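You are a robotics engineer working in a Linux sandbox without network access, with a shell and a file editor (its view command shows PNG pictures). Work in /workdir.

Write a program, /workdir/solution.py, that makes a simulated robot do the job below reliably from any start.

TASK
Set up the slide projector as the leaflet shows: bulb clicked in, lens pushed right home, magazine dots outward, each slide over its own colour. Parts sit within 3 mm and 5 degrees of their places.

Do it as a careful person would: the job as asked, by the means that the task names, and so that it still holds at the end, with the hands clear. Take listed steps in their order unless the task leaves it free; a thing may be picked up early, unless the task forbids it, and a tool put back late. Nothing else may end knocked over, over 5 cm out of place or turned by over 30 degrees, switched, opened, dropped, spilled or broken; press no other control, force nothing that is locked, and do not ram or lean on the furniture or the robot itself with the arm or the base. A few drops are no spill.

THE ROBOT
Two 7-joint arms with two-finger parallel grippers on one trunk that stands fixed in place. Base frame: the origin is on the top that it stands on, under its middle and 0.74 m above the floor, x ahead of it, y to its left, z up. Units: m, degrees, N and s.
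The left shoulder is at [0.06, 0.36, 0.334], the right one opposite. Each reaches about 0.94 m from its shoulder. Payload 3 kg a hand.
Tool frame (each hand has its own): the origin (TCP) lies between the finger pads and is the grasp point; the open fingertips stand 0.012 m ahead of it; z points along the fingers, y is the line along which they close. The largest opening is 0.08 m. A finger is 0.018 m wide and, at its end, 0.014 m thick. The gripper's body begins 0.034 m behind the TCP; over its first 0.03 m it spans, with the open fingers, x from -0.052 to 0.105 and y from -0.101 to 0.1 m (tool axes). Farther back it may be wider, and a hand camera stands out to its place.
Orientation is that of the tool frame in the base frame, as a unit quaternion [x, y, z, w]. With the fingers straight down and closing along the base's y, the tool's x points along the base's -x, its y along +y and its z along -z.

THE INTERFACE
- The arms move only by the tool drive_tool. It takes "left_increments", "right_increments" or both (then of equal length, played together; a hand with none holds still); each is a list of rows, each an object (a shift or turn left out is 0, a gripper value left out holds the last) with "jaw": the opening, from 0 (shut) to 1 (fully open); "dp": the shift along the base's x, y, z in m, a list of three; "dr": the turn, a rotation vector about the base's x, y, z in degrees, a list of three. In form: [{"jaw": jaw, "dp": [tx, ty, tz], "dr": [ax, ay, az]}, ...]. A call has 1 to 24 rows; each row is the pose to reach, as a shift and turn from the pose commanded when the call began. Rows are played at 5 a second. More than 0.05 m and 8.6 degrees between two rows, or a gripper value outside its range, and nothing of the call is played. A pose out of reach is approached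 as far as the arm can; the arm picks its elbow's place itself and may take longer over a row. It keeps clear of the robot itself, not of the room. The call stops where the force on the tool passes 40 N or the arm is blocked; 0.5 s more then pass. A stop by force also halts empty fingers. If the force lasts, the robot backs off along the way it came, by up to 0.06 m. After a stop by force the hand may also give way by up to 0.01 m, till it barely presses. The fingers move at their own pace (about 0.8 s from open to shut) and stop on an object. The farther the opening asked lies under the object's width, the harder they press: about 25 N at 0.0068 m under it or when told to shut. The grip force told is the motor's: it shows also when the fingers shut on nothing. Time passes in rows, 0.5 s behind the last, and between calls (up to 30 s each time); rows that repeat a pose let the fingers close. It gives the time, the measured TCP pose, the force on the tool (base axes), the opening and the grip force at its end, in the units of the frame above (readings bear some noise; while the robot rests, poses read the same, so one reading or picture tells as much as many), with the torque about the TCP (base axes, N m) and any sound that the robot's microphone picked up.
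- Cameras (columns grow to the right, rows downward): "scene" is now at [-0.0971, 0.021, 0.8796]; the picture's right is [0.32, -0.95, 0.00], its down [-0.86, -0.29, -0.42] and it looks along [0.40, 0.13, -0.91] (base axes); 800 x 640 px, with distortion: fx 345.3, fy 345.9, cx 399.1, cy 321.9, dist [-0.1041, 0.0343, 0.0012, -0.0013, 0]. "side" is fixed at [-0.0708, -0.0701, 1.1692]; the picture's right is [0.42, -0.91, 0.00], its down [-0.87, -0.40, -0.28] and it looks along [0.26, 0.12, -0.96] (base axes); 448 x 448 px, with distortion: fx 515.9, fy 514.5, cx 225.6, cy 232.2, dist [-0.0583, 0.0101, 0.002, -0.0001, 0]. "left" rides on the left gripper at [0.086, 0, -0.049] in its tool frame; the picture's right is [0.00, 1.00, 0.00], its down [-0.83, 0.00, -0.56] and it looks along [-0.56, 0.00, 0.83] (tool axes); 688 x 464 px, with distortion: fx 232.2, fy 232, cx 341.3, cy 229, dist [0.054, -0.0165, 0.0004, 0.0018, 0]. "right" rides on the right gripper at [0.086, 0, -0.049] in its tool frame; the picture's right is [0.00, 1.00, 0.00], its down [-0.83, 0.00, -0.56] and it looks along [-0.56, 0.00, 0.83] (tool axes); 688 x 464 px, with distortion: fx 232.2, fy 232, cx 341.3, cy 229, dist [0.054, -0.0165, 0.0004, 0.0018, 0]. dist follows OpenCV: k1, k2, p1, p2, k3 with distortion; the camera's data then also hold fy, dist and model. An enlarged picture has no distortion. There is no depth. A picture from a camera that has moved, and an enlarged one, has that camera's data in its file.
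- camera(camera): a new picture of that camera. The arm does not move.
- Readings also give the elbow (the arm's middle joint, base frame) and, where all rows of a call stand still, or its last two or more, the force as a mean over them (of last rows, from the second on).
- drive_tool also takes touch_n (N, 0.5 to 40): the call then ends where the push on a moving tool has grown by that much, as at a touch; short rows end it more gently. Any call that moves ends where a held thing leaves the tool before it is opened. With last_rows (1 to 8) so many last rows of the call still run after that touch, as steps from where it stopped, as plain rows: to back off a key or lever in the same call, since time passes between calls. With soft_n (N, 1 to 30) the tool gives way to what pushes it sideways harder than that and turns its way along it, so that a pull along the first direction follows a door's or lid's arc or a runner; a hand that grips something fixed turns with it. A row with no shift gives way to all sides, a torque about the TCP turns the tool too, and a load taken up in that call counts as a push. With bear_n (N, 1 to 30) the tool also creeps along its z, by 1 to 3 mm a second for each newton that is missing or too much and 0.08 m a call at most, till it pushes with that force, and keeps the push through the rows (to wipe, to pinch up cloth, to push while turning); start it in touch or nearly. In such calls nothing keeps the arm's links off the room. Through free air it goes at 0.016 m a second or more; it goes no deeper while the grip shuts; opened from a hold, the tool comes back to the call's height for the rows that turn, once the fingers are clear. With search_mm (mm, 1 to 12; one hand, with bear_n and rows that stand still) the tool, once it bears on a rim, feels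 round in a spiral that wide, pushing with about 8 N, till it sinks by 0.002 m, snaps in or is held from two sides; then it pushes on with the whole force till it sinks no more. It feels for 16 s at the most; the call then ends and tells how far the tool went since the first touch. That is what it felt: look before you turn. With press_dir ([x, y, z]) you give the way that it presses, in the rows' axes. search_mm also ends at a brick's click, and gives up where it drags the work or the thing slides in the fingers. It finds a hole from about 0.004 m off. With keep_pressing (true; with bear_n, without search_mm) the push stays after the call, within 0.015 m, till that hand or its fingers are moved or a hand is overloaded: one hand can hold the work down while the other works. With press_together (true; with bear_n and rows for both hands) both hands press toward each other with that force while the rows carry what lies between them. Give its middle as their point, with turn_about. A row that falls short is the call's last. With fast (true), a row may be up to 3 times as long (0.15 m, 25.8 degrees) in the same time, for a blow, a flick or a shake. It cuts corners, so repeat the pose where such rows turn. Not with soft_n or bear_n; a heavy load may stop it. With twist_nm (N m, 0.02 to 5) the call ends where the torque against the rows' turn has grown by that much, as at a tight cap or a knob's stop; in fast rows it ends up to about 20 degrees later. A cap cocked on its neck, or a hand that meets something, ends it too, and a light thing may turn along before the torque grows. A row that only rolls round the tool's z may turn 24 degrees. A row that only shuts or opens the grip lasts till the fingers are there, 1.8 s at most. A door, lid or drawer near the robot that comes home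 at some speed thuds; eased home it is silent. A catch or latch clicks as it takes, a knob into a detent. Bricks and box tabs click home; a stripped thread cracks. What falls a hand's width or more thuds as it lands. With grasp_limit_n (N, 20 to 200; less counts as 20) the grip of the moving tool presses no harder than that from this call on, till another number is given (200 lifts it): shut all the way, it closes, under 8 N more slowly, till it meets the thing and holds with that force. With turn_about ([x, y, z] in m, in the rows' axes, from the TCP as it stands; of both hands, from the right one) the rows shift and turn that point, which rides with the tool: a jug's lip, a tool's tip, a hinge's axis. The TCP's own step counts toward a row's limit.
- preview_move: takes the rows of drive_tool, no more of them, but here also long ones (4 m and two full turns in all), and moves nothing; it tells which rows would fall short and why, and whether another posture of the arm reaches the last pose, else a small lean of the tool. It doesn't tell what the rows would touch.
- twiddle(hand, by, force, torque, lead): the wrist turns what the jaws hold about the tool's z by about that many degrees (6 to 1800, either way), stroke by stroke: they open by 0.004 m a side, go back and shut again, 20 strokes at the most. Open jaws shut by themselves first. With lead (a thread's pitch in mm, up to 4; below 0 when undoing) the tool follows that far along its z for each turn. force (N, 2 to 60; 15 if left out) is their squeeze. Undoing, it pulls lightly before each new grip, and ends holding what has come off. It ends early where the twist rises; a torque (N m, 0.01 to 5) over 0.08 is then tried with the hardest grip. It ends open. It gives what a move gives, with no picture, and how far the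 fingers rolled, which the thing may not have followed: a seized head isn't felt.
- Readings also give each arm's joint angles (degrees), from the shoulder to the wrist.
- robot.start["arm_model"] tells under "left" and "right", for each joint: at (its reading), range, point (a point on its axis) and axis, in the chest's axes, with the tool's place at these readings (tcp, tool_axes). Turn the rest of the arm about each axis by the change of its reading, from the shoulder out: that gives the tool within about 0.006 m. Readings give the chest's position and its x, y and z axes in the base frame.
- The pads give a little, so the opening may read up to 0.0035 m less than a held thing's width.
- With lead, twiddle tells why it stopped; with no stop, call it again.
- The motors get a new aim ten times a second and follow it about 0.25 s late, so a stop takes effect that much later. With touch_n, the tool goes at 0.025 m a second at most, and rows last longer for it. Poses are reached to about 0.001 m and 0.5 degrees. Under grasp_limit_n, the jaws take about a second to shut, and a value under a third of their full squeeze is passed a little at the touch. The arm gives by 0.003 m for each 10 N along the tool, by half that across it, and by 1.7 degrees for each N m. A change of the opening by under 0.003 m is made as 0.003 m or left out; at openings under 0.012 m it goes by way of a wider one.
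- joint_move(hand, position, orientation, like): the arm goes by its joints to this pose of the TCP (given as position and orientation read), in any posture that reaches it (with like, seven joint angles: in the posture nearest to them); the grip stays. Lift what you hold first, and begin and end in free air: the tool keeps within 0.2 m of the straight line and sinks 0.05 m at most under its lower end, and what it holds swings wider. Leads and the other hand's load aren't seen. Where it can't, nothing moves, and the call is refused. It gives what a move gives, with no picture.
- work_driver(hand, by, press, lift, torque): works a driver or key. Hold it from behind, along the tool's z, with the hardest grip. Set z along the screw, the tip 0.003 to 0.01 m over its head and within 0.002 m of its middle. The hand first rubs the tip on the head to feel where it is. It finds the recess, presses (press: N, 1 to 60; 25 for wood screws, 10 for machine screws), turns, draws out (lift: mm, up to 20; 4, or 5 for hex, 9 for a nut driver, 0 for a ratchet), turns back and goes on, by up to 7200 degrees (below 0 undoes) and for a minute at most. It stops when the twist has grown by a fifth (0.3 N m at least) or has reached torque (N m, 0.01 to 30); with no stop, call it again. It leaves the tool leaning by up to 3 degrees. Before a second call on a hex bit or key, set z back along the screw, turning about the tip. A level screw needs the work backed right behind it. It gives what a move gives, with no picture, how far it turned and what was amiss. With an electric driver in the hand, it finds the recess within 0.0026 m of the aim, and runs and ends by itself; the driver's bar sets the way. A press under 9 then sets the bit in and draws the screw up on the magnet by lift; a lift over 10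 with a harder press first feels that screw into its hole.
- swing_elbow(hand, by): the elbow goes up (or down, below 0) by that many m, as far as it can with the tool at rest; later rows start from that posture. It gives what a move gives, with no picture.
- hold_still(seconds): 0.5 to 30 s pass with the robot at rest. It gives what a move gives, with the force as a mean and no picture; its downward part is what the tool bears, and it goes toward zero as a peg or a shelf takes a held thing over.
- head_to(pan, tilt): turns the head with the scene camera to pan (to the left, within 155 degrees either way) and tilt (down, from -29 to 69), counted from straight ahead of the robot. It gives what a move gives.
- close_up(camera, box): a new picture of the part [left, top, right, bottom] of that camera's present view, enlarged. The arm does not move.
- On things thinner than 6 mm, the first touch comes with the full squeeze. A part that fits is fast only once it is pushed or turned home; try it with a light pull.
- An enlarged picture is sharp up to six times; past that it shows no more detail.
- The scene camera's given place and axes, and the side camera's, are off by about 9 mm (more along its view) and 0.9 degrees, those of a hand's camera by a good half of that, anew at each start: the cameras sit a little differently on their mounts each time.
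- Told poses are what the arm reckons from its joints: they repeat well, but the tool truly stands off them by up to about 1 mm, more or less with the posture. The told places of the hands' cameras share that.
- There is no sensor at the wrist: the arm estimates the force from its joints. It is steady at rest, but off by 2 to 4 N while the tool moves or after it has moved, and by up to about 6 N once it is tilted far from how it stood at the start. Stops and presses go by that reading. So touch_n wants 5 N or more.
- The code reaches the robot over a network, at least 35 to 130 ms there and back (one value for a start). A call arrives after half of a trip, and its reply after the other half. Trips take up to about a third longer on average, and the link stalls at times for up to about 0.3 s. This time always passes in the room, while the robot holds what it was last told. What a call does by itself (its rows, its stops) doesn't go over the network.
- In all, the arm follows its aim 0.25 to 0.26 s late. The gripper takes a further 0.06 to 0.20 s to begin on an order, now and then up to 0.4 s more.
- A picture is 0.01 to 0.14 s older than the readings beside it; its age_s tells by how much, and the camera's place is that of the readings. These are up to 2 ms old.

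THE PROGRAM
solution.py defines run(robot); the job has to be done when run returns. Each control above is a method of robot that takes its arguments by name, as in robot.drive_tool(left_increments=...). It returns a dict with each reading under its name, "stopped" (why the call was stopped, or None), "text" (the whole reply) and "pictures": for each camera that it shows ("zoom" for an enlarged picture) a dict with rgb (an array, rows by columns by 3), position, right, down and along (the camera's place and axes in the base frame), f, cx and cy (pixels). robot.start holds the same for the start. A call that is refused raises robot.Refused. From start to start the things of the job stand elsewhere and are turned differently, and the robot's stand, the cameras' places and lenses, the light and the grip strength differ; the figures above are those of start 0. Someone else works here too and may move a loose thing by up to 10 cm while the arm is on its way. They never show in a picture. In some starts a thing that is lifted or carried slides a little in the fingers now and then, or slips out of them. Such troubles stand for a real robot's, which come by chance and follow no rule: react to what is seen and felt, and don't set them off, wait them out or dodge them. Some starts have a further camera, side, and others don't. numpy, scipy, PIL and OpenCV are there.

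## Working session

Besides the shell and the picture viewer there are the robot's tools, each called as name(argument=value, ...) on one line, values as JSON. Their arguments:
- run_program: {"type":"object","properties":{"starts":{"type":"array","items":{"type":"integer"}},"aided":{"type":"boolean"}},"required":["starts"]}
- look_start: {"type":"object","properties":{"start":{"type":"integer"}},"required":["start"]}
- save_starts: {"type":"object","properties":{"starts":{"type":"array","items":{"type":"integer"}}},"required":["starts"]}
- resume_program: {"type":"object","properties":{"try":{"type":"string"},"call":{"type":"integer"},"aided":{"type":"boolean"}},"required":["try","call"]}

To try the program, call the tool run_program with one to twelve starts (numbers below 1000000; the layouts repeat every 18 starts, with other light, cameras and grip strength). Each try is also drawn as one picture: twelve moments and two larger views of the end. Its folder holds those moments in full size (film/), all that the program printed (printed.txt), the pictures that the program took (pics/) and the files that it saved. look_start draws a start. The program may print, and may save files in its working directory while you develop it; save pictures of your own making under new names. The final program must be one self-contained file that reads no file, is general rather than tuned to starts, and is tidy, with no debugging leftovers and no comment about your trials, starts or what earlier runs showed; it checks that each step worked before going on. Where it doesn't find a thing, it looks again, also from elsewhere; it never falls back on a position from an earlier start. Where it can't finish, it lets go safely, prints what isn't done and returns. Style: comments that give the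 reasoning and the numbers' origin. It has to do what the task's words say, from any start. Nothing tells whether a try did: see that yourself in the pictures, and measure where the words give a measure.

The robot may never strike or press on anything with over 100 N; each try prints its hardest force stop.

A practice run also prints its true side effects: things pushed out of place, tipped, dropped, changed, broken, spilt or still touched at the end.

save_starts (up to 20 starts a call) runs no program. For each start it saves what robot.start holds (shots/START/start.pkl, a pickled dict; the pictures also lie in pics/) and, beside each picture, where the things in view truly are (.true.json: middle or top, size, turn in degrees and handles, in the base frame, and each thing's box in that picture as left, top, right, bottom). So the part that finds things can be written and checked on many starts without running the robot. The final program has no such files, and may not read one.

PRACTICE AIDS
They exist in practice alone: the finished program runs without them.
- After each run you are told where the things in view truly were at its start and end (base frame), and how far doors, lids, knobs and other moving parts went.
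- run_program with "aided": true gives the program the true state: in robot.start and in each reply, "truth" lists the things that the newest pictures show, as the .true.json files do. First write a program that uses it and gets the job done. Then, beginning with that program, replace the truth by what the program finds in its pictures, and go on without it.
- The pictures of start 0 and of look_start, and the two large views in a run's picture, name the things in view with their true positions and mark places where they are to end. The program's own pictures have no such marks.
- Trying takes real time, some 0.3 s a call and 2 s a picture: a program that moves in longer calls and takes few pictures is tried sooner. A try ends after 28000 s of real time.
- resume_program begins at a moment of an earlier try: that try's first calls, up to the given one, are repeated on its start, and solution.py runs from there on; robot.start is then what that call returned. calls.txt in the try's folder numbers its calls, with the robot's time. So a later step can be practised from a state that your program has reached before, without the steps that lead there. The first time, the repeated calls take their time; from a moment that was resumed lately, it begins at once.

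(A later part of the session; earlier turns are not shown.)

```bash
cd /workdir && cat src/job.py
```

```text
# ---------------------------------------------------------------- doing the job
CLICK = (22, 32)  # N; the bulb's socket takes it at some 15, and no push fit needs over 30
DOTS = np.array([[PITCH * (k - 2), -29.3, 17.5] for k in range(5)]) / 1000  # their middles, in the magazine's frame
# A part may swing about the pads' line, or slide out toward the fingertips.
SLIPS = [turn("y", angle) for angle in (0, 12, -12, 25, -25, 40, -40, 55, -55, 75, -75)] + [mm(z=out) for out in (5, 9, 13)]


class Job(Scout):
    allotted = False  # whether the dots of the magazine in its tray have been read

    def move(self, hand, poses, step=0.02, **options):
        trouble = self.rig.glide(hand, poses, step, **options)
        if trouble:
            raise Setback(f"the {hand} hand didn't get there: {trouble}")

    def withdraw(self, hand):
        """Draw the open fingers straight back, slowly at first; where the arm can't follow that, lift them off."""
        rig, tool = self.rig, self.rig.tool(hand)
        rig.glide(hand, [tool @ shift(z=-back) for back in (0.003, 0.008, 0.015, 0.025, HOVER)])
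        if apart(rig.tool(hand), tool)[0] < CLEAR - 0.01:
            rig.glide(hand, [shift(z=up) @ rig.tool(hand) for up in (0.005, 0.015, CLEAR)], 0.01, touch_n=TOUCH)

    def grasp(self, hand, part, T, grip, visit):
        """From the visit's first pose, close the fingers on the part, which was seen at T."""
        rig = self.rig
        hold, opening = visit.choice
        tool = T @ hold
        try:
            self.move(hand, [tool @ shift(z=-0.06)])
            if isinstance(part, Plate) and abs(hold[0, 2]) > 0.9:
                # Beside a plate that lies flat, the fingertips feel for the ground and stay just clear of it.
                self.move(hand, [tool @ shift(z=-0.004)], 0.005, touch_n=TOUCH)
                if rig.glide(hand, [tool @ shift(z=0.008)], 0.0007, touch_n=TOUCH):
                    hold = hold @ shift(z=(inv(tool) @ rig.tool(hand))[2, 3] - 0.0005)
            if rig.glide(hand, [T @ hold], 0.005, touch_n=TOUCH):
                self.snags.append(T @ hold)
                raise Setback(f"something is in the way of the fingers at the {part.name}")
            rig.jaws(hand, 0)
            if not self.fills(hand, grip):
                rig.jaws(hand, opening)
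                raise Setback(f"the fingers missed the {part.name}")
        except Setback:
            rig.glide(hand, [tool @ shift(z=-HOVER)], 0.01)
            part.sure = False
            raise
        self.failures.pop()
        part.holder, part.T, part.grip, part.fast, part.alarms = hand, inv(hold), grip, False, 0

    def fills(self, hand, grip):
        """Whether the opening fits this grip. The pads give by up to 3.5 mm (on a slide, by one); a long part may lie askew."""
        return max(grip.width - 0.004, 0.001) < self.rig.width(hand) < 1.04 * grip.width + 0.002

    def pick(self, part, aside=False):
        rig = self.rig
        self.empty_hands()
        for _ in range(6):
            _, hand, grip, visit = self.plan_pick(part, aside=aside)
            if hand is None:
                self.clear_way(part)
                continue
            self.park(OTHER[hand])
            self.visit(hand, visit, visit.choice[1])
            before = self.where(part)
            self.find(hand, part)
            distance, angle = apart(before, self.where(part))
            if distance < 0.006 and angle < 5 and self.has_room(hand, part, *visit.choice):
                break
            self.failures.pop()
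        else:
            raise Setback(f"no hand gets at the {part.name}")
        # A part that is in its seat, or on the way in, comes out the way it went in.
        home, mouth = self.where(part.home), np.array(part.entry[-1]) / 1000
        offset = (inv(home) @ self.where(part) - part.seat)[:3, 3]
        inside = np.linalg.norm(np.cross(offset, unit(mouth))) < 0.008 and 0 < (mouth - offset) @ unit(mouth) < 0.08
        out = home[:3, :3] @ unit(mouth) * ((mouth - offset) @ unit(mouth)) if inside else 0.006 * Z
        self.grasp(hand, part, self.where(part), grip, visit)
        part.sure = part.level or not isinstance(part, Plate)  # an edge-on look tells enough only of a plate that stood level
        way = [shift(*step) @ rig.tool(hand) for step in (0.002 * unit(out), out, out + 0.054 * Z)]
        roofed = self.room_gap(hand, way[-1]) < 0  # the leaflet leans out over the table
        self.move(hand, way[:-1] if roofed else way, 0.01)
        if roofed:
            self.edge_out(hand)

    def empty_hands(self):
        for hand in OTHER:
            for part in self.load(hand):
                self.set_down(part)

    def has_room(self, hand, part, hold, opening):
        """Whether the way to this hold is still free, once the things close to it have been measured too."""
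        tool = self.where(part) @ hold
        boxes, halves = stacked(hand_boxes(opening))
        boxes = np.array(sampled([tool @ shift(z=-HOVER), tool]))[:, None] @ boxes

        def gap(other):
            return box_gap(boxes, halves, *stacked(placed(self.where(other), other.boxes))).min()

        others = [other for other in self.known() if other is not part and other.holder not in OTHER]
        for other in others:
            if other.holder is None and not other.sure and gap(other) < 0.012:
                self.refine(hand, other)
        return all(gap(other) > 0 for other in others)

    def clear_way(self, part):
        """Where there is no room to take a part, set aside a neighbour whose turn is still to come, or else draw the part out."""
        if self.next_part() is not part:
            raise Hitch(f"the {part.name} has to wait for room")
        others = [other for other in self.steps if other is not part and other.holder is None and not isinstance(other, Plate)]
        for other in sorted(others, key=lambda other: apart(other.T, self.where(part))[0])[:2]:
            if self.plan_pick(part, [other])[1] and self.plan_pick(other, aside=True)[1]:
                self.pick(other, aside=True)
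                self.check_hold(other)
                return self.set_down(other)
        self.drag(part)

    def drag(self, part):
        """Slide a part along the table, with the shut fingertips bearing lightly on it."""
        rig, (hand, visit) = self.rig, self.plan_drag(part)
        if visit.poses is None:
            raise Setback(f"no hand has room to take the {part.name}")
        move, tool, before = visit.choice, visit.poses[1], self.where(part)
        self.dead_ends.append(before[:2, 3])
        self.park(OTHER[hand])
        rig.jaws(hand, 0)
        self.visit(hand, visit)
        self.find(hand, part)
        if apart(before, self.where(part))[0] > 0.006:
            return
        try:
            self.move(hand, [tool @ shift(z=-0.015)], 0.005, touch_n=TOUCH)
            if not rig.glide(hand, [tool @ shift(z=0.008)], 0.001, touch_n=TOUCH):
                raise Setback(f"the fingertips don't meet the {part.name}")
            start = rig.tool(hand)
            rig.glide(hand, [move @ start], 0.0065, bear_n=TOUCH, press_dir=[0, 0, -1], touch_n=2.5 * TOUCH)
            part.T = shift(*(rig.tool(hand) - start)[:2, 3]) @ part.T
        finally:
            part.level = part.sure = False
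            self.withdraw(hand)
        self.inspect(part)

    def check_hold(self, part):
        """See how the part lies in the fingers. It can slide between the pads, and swing about their line."""
        hand = part.holder
        self.rig.rest()
        if self.rig.width(hand) < 0.001:
            self.lose(part)
            raise Setback(f"the {part.name} has slipped out")
        if part.edge_on():
            return
        tool, T = self.rig.tool(hand), self.where(part)
        sighting = self.measure(self.picture(hand, part, 0.008), part, [0.002, 0.0003, 0.002, 1, 3, 1], 0.005, tool)
        if part.blindness(inv(part.T)):
            aside = np.cross(sighting.T[:3, 3] - T[:3, 3], unit(T[:3, 3] - apply(tool, HAND_EYE)))
            part.sure &= shows(part, sighting) and np.linalg.norm(aside) < 0.0015
            return
        if sighting.found < part.least + 0.12:
            pads = tool @ shift(z=PAD)
            starts = [pads @ slip @ inv(pads) @ T for slip in SLIPS]
            wider = self.climb(self.picture(hand, part, 0.025), part, starts, [0.005, 0.0005, 0.005, 2, 8, 2], 0.01, 0.00025,
                               lambda sighting: sighting.found * min(sighting.share, 0.6), 15, pads)[1]
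            sighting = wider if wider.found > 1.5 * sighting.found else sighting  # among so many poses, chance does more
        if not shows(part, sighting):
            part.grip = part.grip._replace(cost=np.inf)
            raise Hitch(f"the {part.name} has slipped")
        distance, angle = apart(sighting.T, T)
        if distance > 0.0012 or angle > 1.7:  # less than that is the fit's own scatter
            self.note(part, sighting.T, hand)
        part.sure = not part.blindness(inv(part.T))

    def end_shows(self, plate):
        """Whether a plate that stands edge-on to the hand's camera ends where it should."""
        shot, T = self.picture(plate.holder, plate, 0.008), self.where(plate)
        tips = apply(T, SIGNS * plate.boxes[0][1] * [0, 1, 1])
        tip = tips[np.argmin(shot.project(tips)[:, 1])]
        beyond = unit(np.cross(shot.pose[:3, 0], tip - shot.eye))
        along = np.arange(-0.005, 0.004, 0.0002)
        shown = shot.sample(shot.channels, shot.project(tip + along[:, None] * beyond))
        # The end is the first sharp step in colour. It measures 0.2 at least, and the edge of a shadow under 0.1.
        steps = np.linalg.norm((shown[4:] - shown[:-4]) * [0.4, 1, 1], axis=1)
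        ended = steps > np.clip(0.55 * steps.max(), 0.1, 0.2)
        if not shot.sees(tip[None], self.screens(tip, plate))[0] or not (ended.any() or plate.level):
            return True
        end = along[2 + np.argmax(ended) + np.argmax(steps[np.argmax(ended):][:5])]
        # Its corner is rounded by 0.2 mm; what the other hand has measured may be off by a further millimetre.
        return abs(end + 0.0002) < (0.0013 if plate.level else 0.0021)

    def show_side(self, part):
        """Where a part stands edge-on or end-on to its holder's camera, only the other one sees how it lies."""
        hand, side = part.holder, np.sign(FOOT[part.holder][1])
        # The fingers point toward the other arm or ahead, one above the other.
        ways = [(dip / 25, [shift(x, side * 0.05, 0.22) @ turn("z", yaw) @ turn("y", 90 + dip) @ turn("z", roll)], None)
                for x in (0.32, 0.42) for yaw in (0, -45 * side, -90 * side) for dip in (10, 25, 40) for roll in (90, -90)]
        visit = self.best_visit(self.space(hand), ways, self.hull(hand))
        if visit.poses is None:
            raise Setback(f"the {part.name} can't be held up")
        self.park(OTHER[hand])
        self.visit(hand, visit)
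        T, pads = self.where(part), self.rig.tool(hand) @ shift(z=PAD)
        viewer = self.view(corners(placed(T, part.boxes)), np.sign(pads[2, 1]) * pads[:3, 1], 0.18, part)
        swings = [pads @ turn("y", angle) @ inv(pads) @ T for angle in (0, 15, -15, 30, -30)]
        sighting = self.climb(self.picture(viewer, part, 0.02), part, swings, [0.005, 0.001, 0.005, 1, 8, 1], 0.012, 0.00025,
                              lambda sighting: sighting.found * min(sighting.share, 0.8), 10, pads)[1]
        if sighting.share < 0.5 or not shows(part, sighting):
            raise Hitch(f"the {viewer} hand doesn't see the {part.name}")
        self.failures.pop()
        self.note(part, sighting.T, hand)
        part.sure = True

    def set_down(self, part):
        rig, hand = self.rig, part.holder
        visit = self.plan_rest(part)
        if visit.poses is None:
            raise Setback(f"there is no room to set the {part.name} down")
        self.park(OTHER[hand])
        self.visit(hand, visit)
        low = visit.poses[-1]
        if not rig.glide(hand, [shift(z=0.008) @ low], 0.004, touch_n=TOUCH):
            rig.glide(hand, [shift(z=-0.026) @ low], 0.0015, touch_n=TOUCH)
        self.failures.pop()
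        rig.jaws(hand, rig.width(hand) + 0.012)
        self.note(part, visit.choice, None)
        part.level = part.sure = False
        self.withdraw(hand)
        self.find(hand, part)

    def hand_over(self, part, grip, give, take):
        rig, giver, taker = self.rig, part.holder, OTHER[part.holder]
        self.park(taker)
        self.visit(giver, give)
        self.check_hold(part)
        self.visit(taker, take, take.choice[1])
        sighting = self.measure(self.picture(taker, part, 0.005), part, [0.0015] * 3 + [1.5] * 3, 0.005)
        if not shows(part, sighting) or sighting.found < part.least + 0.12:  # so close and in free air, a true fit is a good one
            raise Hitch(f"the {taker} hand doesn't see the {part.name}")
        width = part.grip.width
        self.grasp(taker, part, sighting.T, grip, take)
        self.failures.pop()
        rig.jaws(giver, width + 0.008)
        self.withdraw(giver)

    def check_home(self, hand, part, near):
        """Measure the part's home anew, as a whole or near the seat, which is what the hand has to hit."""
        home = part.home
        around = placed(pose(part.seat[:3, 3]), [box(-70, 70, -70, 70, -35, 10)]) if near else home.boxes
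        shot = self.rig.shot(hand, corners(placed(self.where(home), around)))
        spread, reach = ([0.001, 0.001, 0.0005, 0.1, 0.1, 0.2], 0.003) if near else ([0.003, 0.003, 0.0007, 0.1, 0.1, 1], 0.007)
        sighting = self.measure(shot, home, spread, reach, seeds=range(3))
        if sighting.share > 0.1 and sighting.found > home.least:
            self.note(home, sighting.T, home.holder)
        elif sighting.share > 0.1 and not near:
            home.sure = False
            raise Setback(f"the {home.name} isn't where it was")

    def push_home(self, hand, part, landing, feel):
        """From the mouth of its seat, ease the part in until it touches. Gives whether that was at the end."""
        rig = self.rig
        *_, near, seated = self.entry_poses(part, landing, part.T)
        way, depth = unit(seated[:3, 3] - near[:3, 3]), apart(seated, near)[0]

        def short():
            return (seated[:3, 3] - rig.tool(hand)[:3, 3]) @ way

        def astray():
            return np.linalg.norm(np.cross(seated[:3, 3] - rig.tool(hand)[:3, 3], way))

        def push(distance, step, force):
            return rig.glide(hand, [shift(*way * distance) @ rig.tool(hand)], step, touch_n=force)

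        rig.sounds.clear()
        if not rig.glide(hand, [near, near, shift(*way * -0.004) @ seated], 0.003, touch_n=TOUCH):
            push(0.012, 0.001, TOUCH)
        if feel and short() > part.slack and rig.width(hand) > 0.001:
            rig.do("drive_tool", **{hand + "_increments": [{"dp": [0, 0, 0]}] * 2},
                   bear_n=TOUCH, search_mm=4, press_dir=way.tolist())
            if short() < depth - 0.008 and astray() < 0.005:
                push(short() + 0.008, 0.001, TOUCH)
        for force in CLICK if part.name == "bulb" and short() < 0.009 and astray() < 0.005 else ():  # its base is 11 mm long
            if "snap" not in rig.sounds:
                push(0.014, 0.001, force)
        if astray() < 0.005 and ("snap" in rig.sounds if part.name == "bulb" else short() < part.slack):
            return True
        rig.glide(hand, [shift(*way * (short() - depth)) @ rig.tool(hand)], 0.005)
        return False

    def put_in(self, part, visit):
        rig, hand, landing = self.rig, part.holder, visit.choice
        self.park(OTHER[hand])
        self.visit(hand, visit)
        self.check_hold(part)
        self.check_home(hand, part, False)
        way = self.entry_poses(part, landing, part.T)[:-1]
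        self.move(hand, way, 0.005, touch_n=TOUCH)
        edge_on = part.edge_on()
        try:
            for feel in (False, True):
                self.check_hold(part)
                # After the other hand has looked twice, the touch may decide.
                if not part.sure or edge_on and part.alarms < 2 and not self.end_shows(part):
                    part.alarms += 1
                    raise Hitch(f"the {part.name} seems to have slipped")
                self.check_home(hand, part, True)
                if self.push_home(hand, part, landing, feel):
                    break
            else:
                raise Setback(f"the {part.name} doesn't go in")
        except Setback:
            rig.glide(hand, way[::-1], 0.01)
            raise
        self.failures.pop()
        rig.jaws(hand, part.grip.width + part.play)
        part.holder, part.T = part.home, part.seated(landing)
        part.fast, part.level, part.sure = True, False, False
        self.withdraw(hand)
        self.check_home(hand, part, True)
        if edge_on:
            self.inspect(part)
        else:
            sighting = self.measure(self.picture(hand, part, 0.006), part, [0.002] * 3 + [2] * 3, 0.006)
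            if not shows(part, sighting):
                raise Setback(f"the {part.name} doesn't show in its place")
            self.note(part, sighting.T, part.home)
        if not self.sits_home(part):
            raise Setback(f"the {part.name} isn't right home")

    def sits_home(self, part):
        """Whether a part, as just measured, is in its seat; then it counts as put in.

        The seat holds a part true, so the bounds only allow for the measuring. The bulb has to have clicked.
        """
        seen = inv(self.where(part.home)) @ self.where(part)
        seat = min((part.seated(landing) for _, landing in part.landings), key=lambda T: apart(T, seen)[1])
        distance, angle = apart(seat, seen)
        part.sure = distance < 0.0035 and angle < 8 and (part.fast or part.name != "bulb")
        if part.sure:
            part.holder, part.T, part.level = part.home, seat, True
        return part.sure

    def read_dots(self, magazine):
        """The colours along the side of the magazine that is taken for its front, or None if it is bare."""
        T = self.where(magazine)
        hand = self.view(apply(T, DOTS), -T[:3, 1], 0.2, magazine)
        self.find(hand, magazine)
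        shot = self.picture(hand, magazine, 0.03)
        dots = shot.project(apply(self.where(magazine), DOTS[:, None] + 0.003 * SIGNS * [1, 0, 1]))
        # Shade dims and tints all the dots alike, so only their differences count.
        shown = shot.sample(Colours(shot).channels, dots).mean(1)
        shown -= shown.mean(0)
        if shown[:, 1].std() < 0.25:  # in warmth the dots scatter by 0.8, a bare side by 0.02
            return None
        return max(itertools.permutations(COLOURS), key=lambda order: (shown * [PAINTS[colour][:3] for colour in order]).sum())

    def face_dots(self, magazine):
        """The magazine's two sides differ only by the dots; look until they have been seen."""
        bare = []
        for _ in range(2):
            try:
                if self.read_dots(magazine):
                    return
                bare.append(magazine.T)
            except Setback:
                if magazine.T is None:
                    raise
            magazine.T = magazine.T @ HALF_TURN
        if bare:
            magazine.T = bare[-1] @ HALF_TURN  # the side that can't be seen

    def install(self, part):
        """Take a part and put it in, with changes of grip if need be."""
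        if not part.home.sure:
            self.inspect(part.home)
        if part.holder not in OTHER and not (part.level and part.holder is None):
            if not part.sure:
                self.inspect(part)
            if self.sits_home(part):
                return
        if part.name == "magazine" and part.holder is None:
            self.face_dots(part)
        for changes in range(6):
            if part.holder not in OTHER:
                self.pick(part)
            self.check_hold(part)
            if not part.sure:
                self.show_side(part)
            visit = self.seat_visit(part.holder, part, part.T, part.grip.width) if part.seats_with(part.grip) else NOWHERE
            bearable = visit.cost - 3 * changes  # each change of grip makes the next one less welcome
            rests = part.rests_with(part.grip)
            if bearable > (RELAY_COST if rests else HANDOVER_COST + 3):
                cost, *meeting = [np.inf] if rests else self.plan_handover(part)
                if cost + HANDOVER_COST < bearable:
                    self.hand_over(part, *meeting)
                    continue
                if visit.poses is None or rests:
                    self.set_down(part)
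                    continue
            return self.put_in(part, visit)
        raise Setback(f"no hand can put the {part.name} in")

    def allot_slots(self, magazine):
        """Read the dots of the magazine in its tray; each slide belongs over its own colour."""
        order = self.read_dots(magazine)
        if order is None:
            magazine.T, magazine.sure = magazine.T @ HALF_TURN, False
            raise Setback("the magazine's dots don't face outward")
        for dot, colour in zip(DOTS, order):
            self.kit[colour + " slide"].seat[0, 3] = dot[0]
        self.allotted = True

    def recover(self, undisturbed):
        """See what the hands still hold, and where everything else is."""
        rig = self.rig
        rig.rest()
        for hand in OTHER:
            for part in self.load(hand):
                part.level = part.sure = False
                if rig.width(hand) < 0.001:
                    self.lose(part)
        # A survey takes the hands out past the table's edge, which is no place for a load if it can be helped.
        if not (undisturbed and any(self.load(hand) for hand in OTHER)):
            self.survey()
            # The head may be wrong about what has fallen, which would spoil the plans for the other parts too.
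            for part in self.todo():
                if part.holder is None and part.last is not None and not (part.level or part.sure):
                    self.inspect(part)
        if any(part.holder in OTHER and part.grip.cost == np.inf for part in self.steps):
            self.empty_hands()

    def todo(self):
        return [part for part in self.steps if not (part.holder is part.home and part.sure)]

    def next_part(self):
        """The leaflet leaves the slides' order free, so one that is easy to get at goes first."""
        todo = self.todo()
        if todo[0].home.name != "magazine":
            return todo[0]
        for part in todo:
            if part.holder is not None:
                return part
        costs = []
        for part in todo:
            costs.append(min(self.plan_pick(part)[0], 1000 + part.level))  # with no room for any, a fallen one is to blame
            if costs[-1] < 10:
                break
        return todo[int(np.argmin(costs))]

    def prepare(self):
        """Get the arms out of the head's view, over whatever may stand there, and align the hands' cameras."""
        self.unseen = [box(420, 800, -500, 500, 0, 268), box(50, 650, -700, 700, 0, 120)]
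        self.park_both()
        for hand in OTHER:
            if not self.rig.calibrate(hand):
                raise Setback(f"the {hand} camera doesn't make out the fingers")
        self.rig.do("head_to", pan=0, tilt=66)

    def work(self, undisturbed):
        """Go on from whatever state things are in, until a last look from the head finds nothing amiss."""
        magazine = self.kit["magazine"]
        if self.table is None:
            self.prepare()
        for _ in range(3):
            self.recover(undisturbed)
            if not self.todo():
                return
            while self.todo():
                if magazine in self.todo():
                    self.allotted = False
                if self.todo()[0].home is magazine and not self.allotted:
                    self.allot_slots(magazine)
                self.install(self.next_part())

    def run(self):
        """Give up only after a dozen setbacks with no step gained."""
        setbacks, least, undisturbed = 0, len(self.steps), False
        while setbacks < 12:
            try:
                self.work(undisturbed)
                break
            except Setback as setback:
                print(f"Setback: {setback}.")
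                setbacks = setbacks + 1 if len(self.todo()) >= least else 1
                least = min(least, len(self.todo()))
                undisturbed = isinstance(setback, Hitch) and setbacks < 5
        for leave in (self.empty_hands, self.park_both):
            try:
                leave()
            except Setback as setback:
                print(f"Setback: {setback}.")
        left = ", ".join(part.name for part in self.todo())
        print(f"Not done: {left}." if left else "The projector is set up.")


def run(robot):
    Job(Rig(robot)).run()
```

```bash
cd /workdir && cat src/scout.py
```

```text
# ---------------------------------------------------------------- getting about, and keeping track of the things
Sighting = namedtuple("Sighting", "T found share")  # a fitted pose, the share of its edges found, the share in view
SIDES = np.array([Z] + [apply(turn("z", heading) @ turn("y", tilt), Z) for tilt in (25, 45, 62) for heading in range(0, 360, 36)])
COLUMNS = [part for foot in FOOT.values() for part in placed(pose(foot), [box(-60, 60, -60, 60, 0, 400)])]
# How far off a pose found by colours may be, and how far to seek edges: big things are placed less well by
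# them, the lens may lie on its cradle or half off it, and what has fallen may lean on anything.
ROUGH = {"leaflet": ([0.015, 0.015, 0.006, 0.3, 0.3, 3], 0.03), "projector": ([0.006, 0.006, 0.001, 0.2, 0.2, 3], 0.014),
         "lens": ([0.006, 0.006, 0.004, 5, 5, 6], 0.01), "level": ([0.004, 0.004, 0.001, 0.5, 0.5, 6], 0.006),
         "fallen": ([0.005, 0.005, 0.01, 10, 10, 8], 0.01), "toppled": ([0.012, 0.012, 0.002, 2, 2, 10], 0.02)}
DECKS = (0.05, 0.078, 0.128)  # what falls on the projector may land on its base, the magazine or the cover


def moved_solids(T, solids):
    return [np.column_stack([n, planes[:, 3] - n @ T[:3, 3]]) for planes in solids for n in [planes[:, :3] @ T[:3, :3].T]]


def facing(shot, T):
    """From -1 to 1, how squarely a picture shows the front of a plate at T."""
    return unit(shot.eye - T[:3, 3]) @ T[:3, 0]


def shows(part, sighting, rough=False):
    """Whether a fit is a true one. Chance does more with few edges; far off, fewer of the true ones are found."""
    least = max(part.least - 0.1, 0.33) if rough else part.least
    return sighting.share > 0.15 and sighting.found > least + 0.15 * (1 - sighting.share)


def evidence(shot, part, sighting):
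    """How much speaks for a fit: the edges that it finds, less one and a half times those that it misses."""
    return max(sighting.found - 0.6, 0) * sighting.share * part.shape.seen_from(apply(inv(sighting.T), shot.eye))[-1].sum()


def worth(colours, look, sighting):
    """How well a fit suits a picture in its edges and in the colours of this shape."""
    match = colours.match(look, sighting.T[None])[0]
    return (match > 0.2) * (match * sighting.found) ** 2 * min(sighting.share, 0.75)


def worth_whole(colours, part, look, sighting):
    """The same among stances. A plate has to account for all of its colour thereabouts; else more edges tell more."""
    if isinstance(part, Plate):
        return worth(colours, look, sighting) * colours.explained(look.key[0], corners(placed(sighting.T, part.boxes))) ** 2
    return worth(colours, look, sighting) * part.shape.seen_from(apply(inv(sighting.T), colours.shot.eye))[-1].mean()


class Scout(Planner):
    def __init__(self, rig):
        super().__init__(rig)
        self.misses = 0  # the looks in a row that were in vain

    def room_gap(self, hand, T):
        """How far the hand and its load would be from the things, with the tool at T."""
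        return self.space(hand).tool_gaps(T[None], self.hull(hand))[0, 0]

    def edge_out(self, hand):
        """Feel the way out of a tight place, along the straight line that keeps clearest."""
        space, exits = self.space(hand), []
        for way in BALL:
            line = np.array([shift(*way * length) @ self.rig.tool(hand) for length in np.arange(0.005, 0.12, 0.005)])
            lack = np.maximum(0.015 - space.tool_gaps(line, self.hull(hand)).min(0), 0)
            if not lack.all():
                exits.append((np.square(lack[:np.argmin(lack)]).sum(), line[np.argmin(lack)]))
        for _, T in sorted(exits, key=lambda entry: entry[0])[:3]:
            if self.rig.can_reach(hand, [T]):
                return self.rig.glide(hand, [T], 0.005, touch_n=TOUCH)

    def travel(self, hand, goal):
        rig = self.rig
        if self.room_gap(hand, rig.tool(hand)) < 0.002:  # from there, a route can't tell going out from going through
            self.edge_out(hand)
        way = self.space(hand, (), rig.angles(OTHER[hand])).route(rig.angles(hand), goal, self.hull(hand))
        if way is None:
            raise Setback(f"the {hand} arm finds no way")
        for corner in way:
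            rig.swing(hand, corner)

    def park(self, hand):
        if np.abs(self.rig.angles(hand) - PARK).max() > 15:
            self.travel(hand, PARK)

    def park_both(self):
        """One arm may have to make way for the other."""
        try:
            self.park("left")
        except Setback:
            self.park("right")
            self.park("left")
        self.park("right")

    def visit(self, hand, visit, opening=None):
        """Go to where a visit begins. It counts as a failure until it has been seen through."""
        rig = self.rig
        self.failures.append((hand, visit.poses[-1]))
        if opening and opening < rig.width(hand):
            rig.jaws(hand, opening)
        self.travel(hand, visit.angles)
        if opening and opening > rig.width(hand) + 0.002:
            rig.jaws(hand, opening)
        if len(visit.poses) > 1 and not rig.can_reach(hand, visit.poses[1:]):
            raise Hitch(f"the {hand} arm would come too near the robot")

    def screens(self, here, part=None, within=0.3):
        """The solids of the other things about this point, which may hide a part there."""
        solids = [solid for other in self.known() if other is not part for T in [self.where(other)]
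                  if np.linalg.norm(T[:3, 3] - here) < within for solid in moved_solids(T, other.shape.solids)]
        return solids + box_solids([self.racks[part]] if part in self.racks and part.level and part.holder is None else [])

    def measure(self, shot, part, spread, reach, axes=None, blur=0.00025, seeds=range(6)):
        """Fit a part to a picture. The search goes by chance and may end on the wrong edges, so the best try counts."""
        T = part.levelled(part.T) if part.level and part.holder is None else self.where(part)
        screens = self.screens(T[:3, 3], part)
        return max((Sighting(*fit(part.shape, T, [shot], spread, reach, screens, axes, blur, seed)) for seed in seeds),
                   key=lambda sighting: sighting.found)

    def climb(self, shot, part, starts, spread, reach, blur, value, rounds, axes=None):
        """The fit of most value from several starts; the better ones are tried again and again from near by."""
        rng, before = np.random.default_rng(0), part.T

        def fitted(T):
            self.note(part, T, part.holder)
            sighting = self.measure(shot, part, spread, reach, axes, blur, rng.integers(1000, size=1))
            return value(sighting), sighting

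        def jolted(T):
            about = pose(T[:3, 3]) if axes is None else axes
            return about @ twist(rng.normal(size=6) * np.append(spread[:3], np.radians(spread[3:]))) @ inv(about) @ T

        chains = [fitted(T) for T in starts]
        for _ in range(rounds):
            chains.sort(key=lambda chain: -chain[0])
            chains = [max(chain, fitted(jolted(chain[1].T)), key=lambda chain: chain[0])
                      for chain in chains[:len(chains) // 2 + 2] if chain[0] >= 0.25 * chains[0][0]]
        part.T = before
        return max(chains, key=lambda chain: chain[0], default=(0.0, Sighting(None, 0.0, 0.0)))

    def picture(self, camera, part, margin=0.0):
        self.rig.rest()
        return self.rig.shot(camera, corners([(T, half + margin) for T, half in placed(self.where(part), part.boxes)]))

    def view(self, points, normal, distance, part=None):
        """Bring an empty hand to where its camera has a free view of these points, which face along the normal.

        The other arm makes way, unless it holds the part that is looked at.
        """
        target = points.mean(0)
        holder = part.holder if part and part.holder in OTHER else None
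        holding = placed(self.rig.tool(holder), self.hull(holder)) if holder else []
        screens = self.screens(target, part, 0.5) + box_solids(COLUMNS + holding[:len(HAND_BOXES)])
        slant = np.abs(SIDES @ self.where(part)[:3, 0]) if isinstance(part, Plate) else 1  # edge-on, a plate shows too little
        cameras = []
        for side in SIDES[(SIDES @ normal > 0.25) & (slant > 0.35)]:
            eye, right = target + distance * side, unit(np.cross(side, [0.01, 1, 0]))
            # After looks that were in vain, other sides get their chance.
            cost = 15 * hidden(points, eye, screens).mean() + 3 * (1 - side @ normal) + CHANCE.uniform(0, min(self.misses / 2, 2))
            camera = pose(eye, np.column_stack([right, np.cross(right, side), -side]))
            cameras += [(cost, camera @ turn("z", roll)) for roll in range(0, 360, 45)]
        cameras = sorted(cameras, key=lambda entry: entry[0])[:140]
        hull = [(T, half + 0.015) for T, half in hand_boxes(0.08)]
        best = NOWHERE
        for hand in OTHER:
            if not self.load(hand):
                ways = [(cost, [camera @ inv(self.rig.mount[hand])], hand) for cost, camera in cameras]
                space = Space(hand, self.boxes() + [(T, half + 0.01) for T, half in holding],
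                              self.rig.angles(holder) if holder else PARK, self.hull(OTHER[hand]))
                best = min(best, self.best_visit(space, ways, hull, best.cost), key=lambda visit: visit.cost)
        if best.poses is None:
            raise Setback("no hand gets a view")
        if not holder:
            self.park(OTHER[best.choice])
        self.visit(best.choice, best, 0.08)
        self.failures.pop()
        return best.choice

    def refine(self, hand, part):
        """Measure a thing with this hand's camera. Gives whether it is about where it was thought to be."""
        spread = ([0.001, 0.001, 0.001, 1.5, 1.5, 1.5] if part.holder and part.fast else
                  [0.006, 0.006, 0.0007, 0.3, 0.3, 4] if part.level else
                  [0.002, 0.002, 0.002, 2, 2, 2] if part.sure else [0.005, 0.005, 0.006, 5, 5, 5])
        shot = self.picture(hand, part, 0.012)
        sighting = self.measure(shot, part, spread, 0.012)

        def near(starts, spread, reach, rounds):
            return self.climb(shot, part, starts, spread, reach, 0.00025, lambda sighting: sighting.found, rounds)[1]

        if sighting.share and sighting.found < part.least + 0.15:
            # So wide a search may end on the wrong one of two edges that lie close together.
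            closer = near([sighting.T] * 4, np.divide(spread, 3), 0.004, 4)
            sighting = closer if closer.found > sighting.found + 0.1 else sighting
        if part.holder is None:
            echoes = [near([sighting.T @ echo] * 2, np.divide(spread, 3), 0.004, 0) for echo in part.echoes]
            sighting = max([sighting, *echoes], key=lambda sighting: sighting.found * sighting.share)
        if part.holder is None and not part.level:
            twins = [near([sighting.T @ twin] * 3, [0.002, 0.002, 0.002, 2, 2, 2], 0.005, 0) for twin in part.twins]
            sighting = max([sighting, *twins], key=lambda sighting: evidence(shot, part, sighting))
            # A picture tells depth and tilt least well. What seems to lie nearly flat on the table does so.
            for flat in [part.levelled(sighting.T, index) for index in range(1, len(part.stances))]:
                if np.all(np.less(apart(flat, sighting.T), (0.006, 6))):
                    held = near([flat] * 3, [0.003, 0.003, 0.0001, 0.1, 0.1, 2], 0.005, 2)
                    sighting = held if held.found > sighting.found - 0.1 else sighting
        good = shows(part, sighting) and not (isinstance(part, Plate) and self.mistaken(Colours(shot), part, sighting.T))
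        if good:
            self.note(part, sighting.T, part.holder)
            part.sure = True
        self.misses = 0 if good else self.misses + 1
        return good

    def mistaken(self, colours, plate, T):
        """Whether the plate that shows at T is clearly another one; their edges are alike."""
        match = {other: colours.match(other.shape, T[None])[0] for other in self.steps
                 if isinstance(other, Plate) and other.home is plate.home}
        return max(match.values()) > max(2 * match[plate], 0.2)

    def find(self, hand, part):
        """Measure a thing that this hand looks at. If it isn't there, look round: it may have been moved."""
        # A fallen plate may be turned any way, which its colours tell better than its edges.
        fallen = isinstance(part, Plate) and part.holder is None and not (part.level or part.sure)
        if not fallen and self.refine(hand, part):
            return
        before = self.where(part)
        place, last = before[:3, 3], before if part.sure or part.level or part.last is None else part.last
        for reach in (0.035, 0.13) if fallen else (0.13,):
            part.last, part.holder, part.T, part.sure = before, None, None, False
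            colours = Colours(self.rig.shot(hand, place + SIGNS * [reach + 0.02, reach + 0.02, 0.03]))
            if self.recognise(part, colours, np.clip([place[:2] - reach, place[:2] + reach], *self.area)):
                if part.name.endswith("slide") and not part.level:
                    self.find_top(colours.shot, part)
                if self.refine(hand, part):
                    return
        part.last = last  # a guess that didn't hold tells nothing of where it may be
        part.decoys.append(place)
        raise Setback(f"the {part.name} isn't where it was")

    def inspect(self, part):
        """Measure a thing with a hand that is free: from above, and a plate toward its face."""
        T = self.where(part)
        points = corners(placed(T, part.boxes))
        face = T[:3, 0] * (1 if T[2, 0] > 0 else -1) * isinstance(part, Plate)
        hand = self.view(points[points[:, 2] >= np.median(points[:, 2])] + 0.002 * Z, unit(Z + face),
                         0.17 + np.ptp(points, axis=0).max() / 2, part)
        self.find(hand, part)

    def find_top(self, shot, slide):
        """A slide's picture is wider than high, with a sun in its upper half. A fallen slide is to stand like the others."""
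        y, z = np.meshgrid(*[np.arange(-21.75, 22, 0.5)] * 2)
        T = self.where(slide)
        points = apply(T, np.dstack([np.full_like(y, 1.5 * np.sign(facing(shot, T))), y, z]) / 1000)
        if abs(facing(shot, T)) < 0.2 or shot.sees(points.reshape(-1, 3), self.screens(T[:3, 3], slide)).mean() < 0.85:
            return
        face = shot.sample(shot.channels, shot.project(points))
        unlike = np.linalg.norm(face - np.median(face[np.maximum(abs(y), abs(z)) > 19], 0), axis=-1)
        # Of the four strips at this distance from the middle, those above and below the picture show the mount's colour.
        strips = [unlike[(abs(way * a - np.mean(WINDOW)) < 1.5) & (abs(b) < 9)].mean()
                  for a, b in ((y, z), (z, y)) for way in (1, -1)]
        if np.argmin(strips) < 2:
            slide.T, y, z = slide.T @ turn("x", 90), z, -y
        window = (abs(y) < WINDOW[0] - 1) & (abs(z) < WINDOW[1] - 1)
        # The sun, 4 mm across, is the one spot that is brighter and warmer than all that lies round it.
        light = ndimage.gaussian_filter(face @ [1, 0.5, 0], 1)
        ring = abs(np.hypot(*np.mgrid[-7:8, -7:8]) - 6.5) < 0.5
        spot = light - ndimage.maximum_filter(np.where(window, light, light.min()), footprint=ring)
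        if z[window][np.argmax(spot[window])] < 0:
            slide.T = slide.T @ turn("x", 180)

    def places(self, stances, area):
        """Each stance with the area in which to seek it, on the table and on top of the projector."""
        places, projector = [(stance, area) for stance in stances], self.kit["projector"]
        if projector.T is not None:
            deck = corners(placed(projector.T, projector.boxes))[:, :2]
            places += [(shift(z=level) @ stance, (np.maximum(deck.min(0), area[0]), np.minimum(deck.max(0), area[1])))
                       for stance in stances for level in DECKS]
        return places

    def mates(self, part):
        """Slides, and glasses, stand face to face in their racks: the poses of those that share this one's rack."""
        return [other.T for other in self.known() if isinstance(part, Plate) and isinstance(other, Plate)
                and other.holder is None and other.level and other.home is part.home]

    def seek_standing(self, part, colours, area):
        """The best fit in a thing's usual stance, or None if it is no true one."""
        mates = self.mates(part)

        def in_row(sighting):
            return any((np.abs(apply(inv(T), sighting.T[:3, 3])) < [0.16, 0.012, 0.01]).all() for T in mates)

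        self.blot_out(colours, self.known())
        guesses = colours.candidates(part.shape, part.stances[0], area)
        for mate in mates:
            beside = np.array([mate @ mm(k * part.pitch) for k in (-1, 1)])
            guesses += zip(colours.match(part.shape, beside), beside)
        part.level = part.name != "lens"
        value, best = self.climb(colours.shot, part, part.likeliest(guesses, 6), *ROUGH.get(part.name, ROUGH["level"]), 0.0006,
                                 lambda sighting: worth(colours, part.shape, sighting) * (3 if in_row(sighting) else 1), 5)
        # Standing in line with its mates makes up for faint edges, such as those of the condenser, which mirrors the wood.
        good = value > 0 and best.share > (0.15 if part.name in ("projector", "lamp block") else 0.6) and shows(
            part, best._replace(found=best.found + 0.06 * in_row(best)), rough=True)
        return best if good else None

    def seek_fallen(self, part, colours, area, look):
        """The best fit in any stance, on top of another thing too, by the colours of this shape: (worth, sighting)."""
        shot, plate, (boxes, halves) = colours.shot, isinstance(part, Plate), stacked(part.boxes)
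        # It has to rest on something, and can't lie beside the table, in it, or right through a plate.
        table = [box(-1000, 1000, -1000, 1000, -100, 0)]
        plates = [other for other in self.known() if isinstance(other, Plate)]
        ground = stacked(table + self.boxes())
        thin = stacked(table + [placed(self.where(other), other.boxes)[0] for other in plates])

        def value(sighting):
            merit, front = worth_whole(colours, part, look, sighting), abs(facing(shot, sighting.T))
            if plate and front < 0.15:
                return 0.0  # any two lines would pass for a plate that is seen edge-on
            if self.inset(sighting.T[:3, 3]) < -0.02:
                return 0.0
            if plate and front > 0.6 and not self.mistaken(colours, part, sighting.T):
                # From the front, its edges suffice.
                merit = max(merit, (sighting.found * min(sighting.share / 0.8, 1) - 0.55) / 2)
            there, doubt = (sighting.T @ boxes)[None], 0.005 + 0.015 * apart(shot.pose, sighting.T)[0] ** 2  # of the depth
            return merit * (box_gap(there, halves, *ground)[0] < doubt + 0.002 and box_gap(there, halves, *thin)[0] > -doubt)

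        alike = ("leaflet",) if look is part.shape else ("leaflet", "projector")  # these share its colours
        self.blot_out(colours, plates + [other for other in self.known() if other.name in alike])
        guesses = part.likeliest([guess for place in self.places(part.stances + part.leans, area)
                                  for guess in colours.candidates(look, *place)], 16)
        flat = []
        if plate:
            guesses += [part.last @ turn("x", swing) for swing in (0, 20, -20, 45)]
            flat = part.likeliest([guess for place in self.places(part.stances[1:], area)
                                   for guess in colours.outlines(look, *place)], 4)
        if part.name.endswith("slide"):
            guesses += [T @ turn("x", 90) for T in guesses]  # the colours don't tell which way its window lies
        if part.home in self.known():
            guesses += [self.where(part.home) @ part.seat @ jam for jam in part.jams]
        part.level, rough = False, ROUGH["fallen" if look is part.shape else "toppled"]
        return max(self.climb(shot, part, flat, *ROUGH["level"], 0.0005, value, 2),
                   self.climb(shot, part, flat * 2 + guesses, *rough, 0.0005, value, 12), key=lambda chain: chain[0])

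    def recognise(self, part, colours, area):
        """Whether a missing thing shows in a picture; it gets the pose in which it shows best."""
        best, level = self.seek_standing(part, colours, area), part.name != "lens"
        # What has been seen before may have fallen since. So many poses need a closer fit.
        bar = 1.3 * worth_whole(colours, part, part.shape, best) if best else 0
        for look in part.looks if part.home and part.last is not None else ():
            value, other = self.seek_fallen(part, colours, area, look)
            if value > bar and shows(part, other) and other.share > 0.4:
                bar, best, level = value, other, False
        if best:
            self.settle(part, best.T, level)
        return best is not None

    def blot_out(self, colours, parts):
        colours.uncover()
        for part in parts:
            colours.cover(placed(self.where(part), part.boxes), 0.008 if part.name == "leaflet" else 0.002)

    def search(self, shot):
        """Look in a picture for the things that are missing."""
        colours = Colours(shot)
        if self.table is None:
            self.area = colours.table()
            self.table = ((GRID[..., :2] > self.area[0]) & (GRID[..., :2] < self.area[1])).all(-1)
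            self.walls = room_boxes(*self.area)
        for part in self.kit.values():
            if part.T is None:
                self.recognise(part, colours, self.area)
        # Where bare wood shows from near enough, nothing is likely to lie.
        self.blot_out(colours, self.known())
        points = GRID.reshape(-1, 3)
        clear = shot.sees(points) & (np.linalg.norm(points - shot.eye, axis=1) < shot.f / 600)
        plain = shot.sample(cv2.blur(np.float32(colours.plain()), (21, 21)), shot.project(GRID)) * clear.reshape(self.table.shape)
        self.doubt *= np.where(plain > 0.7, 0.1, 1)
        return plain > 0.99

    def settle(self, part, T, level):
        """Note where a thing was found. Of the poses that look alike, keep that nearest to how it stood before."""
        part.level = level and part.grip is None  # what has been dropped may only seem to stand as usual
        if isinstance(part, Plate) and part.level:
            self.racks[part] = placed(shift(z=-T[2, 3]) @ T, [box(-23, 23, -30, 30, 0, 20)])[0]
        before = turn("z", -90) if part.last is None else part.last
        part.T = min((T @ same for same in part.alike), key=lambda T: apart(T, before)[1])

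    def lose(self, part):
        part.last, part.holder, part.T, part.sure = self.where(part), None, None, False

    def confirm(self, shot, part):
        """See from the head whether a thing is still there. What a hand has measured is truer, so that is kept."""
        spread, reach = ROUGH["leaflet" if part.name == "leaflet" else "level"]
        sighting = self.measure(shot, part, spread, reach, blur=0.0006, seeds=range(3))
        distance, angle = apart(sighting.T, self.where(part))
        if sighting.share < (0.15 if part.name == "projector" else 0.55) or (
                shows(part, sighting, rough=True) and distance < reach + 0.002 and angle < 8):
            return
        if part.holder is None:
            self.lose(part)
        else:
            part.sure = False

    def survey(self):
        """See where all the things are: from the head, and then with the hands where it can't see."""
        self.park_both()
        shot = self.rig.overview()
        for part in self.kit.values():
            if part in self.known() and part.holder not in OTHER:
                self.confirm(shot, part)
        self.doubt[:] = 1
        self.unseen = []
        plain = self.search(shot)
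        roomy = ndimage.distance_transform_edt(plain & self.table) * CELL >= 0.06
        self.bare = GRID[roomy & ndimage.binary_erosion(self.table, iterations=5)][:, :2]
        for count in range(12):
            # The lamp block is only in the way, and may stay unfound.
            missing = [part for part in self.kit.values() if part.T is None and (count < 2 or part.name != "lamp block")]
            if not missing:
                return
            self.look_out(missing[0])
        for part in missing:
            part.decoys = []
        if any(part.T is None for part in missing):
            raise Setback(f"the {missing[0].name} isn't to be seen")

    def look_out(self, part):
        """Take a hand's camera to where this thing most likely is.

        That is where no bare wood was seen, and near where it was, near its mates, or else near the projector.
        """
        def near(T, width):
            return np.exp(-(np.linalg.norm(GRID[..., :2] - T[:2, 3], axis=-1) / width) ** 2)

        frames, halves = stacked(self.boxes() + FRAME_BOXES + COLUMNS)
        taken = ball_box_gap((GRID + [0, 0, 0.014]).reshape(-1, 1, 3), np.zeros(1), frames[None], halves) < 0.005
        projector = self.kit["projector"].T
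        likely = 0.02 * near(shift(0.25) if projector is None else projector, 0.4) + sum(near(T, 0.06) for T in self.mates(part))
        if part.last is not None:
            likely = likely / 3 + near(part.last, 0.13)
        weight = self.doubt * self.table * likely * np.where(taken.reshape(likely.shape), 0.3 * (part.last is not None), 1)
        centre = GRID[np.unravel_index(np.argmax(ndimage.gaussian_filter(weight, 2.5)), weight.shape)]
        about = np.linalg.norm(GRID - centre, axis=-1) < 0.11
        points = GRID[about & (weight >= 0.3 * weight[about].max())] + [0, 0, 0.03]
        self.doubt[about] *= 0.3
        # Keep above whatever hasn't been found.
        tallest = max(corners(other.boxes)[:, 2].max() + 0.03 for other in self.kit.values() if other.T is None)
        self.unseen = [box(0, 900, -800, 800, 0, tallest * 1000)]
        try:
            hand = self.view(points, Z, 0.2 + tallest)
            shot = self.rig.shot(hand, points.mean(0) + SIGNS * [1, 1, 0] * max(0.13, 1.2 * tallest))
        except Setback:
            return
        finally:
            self.unseen = []
        self.search(shot)
        self.misses = self.misses + 1 if part.T is None else 0
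```

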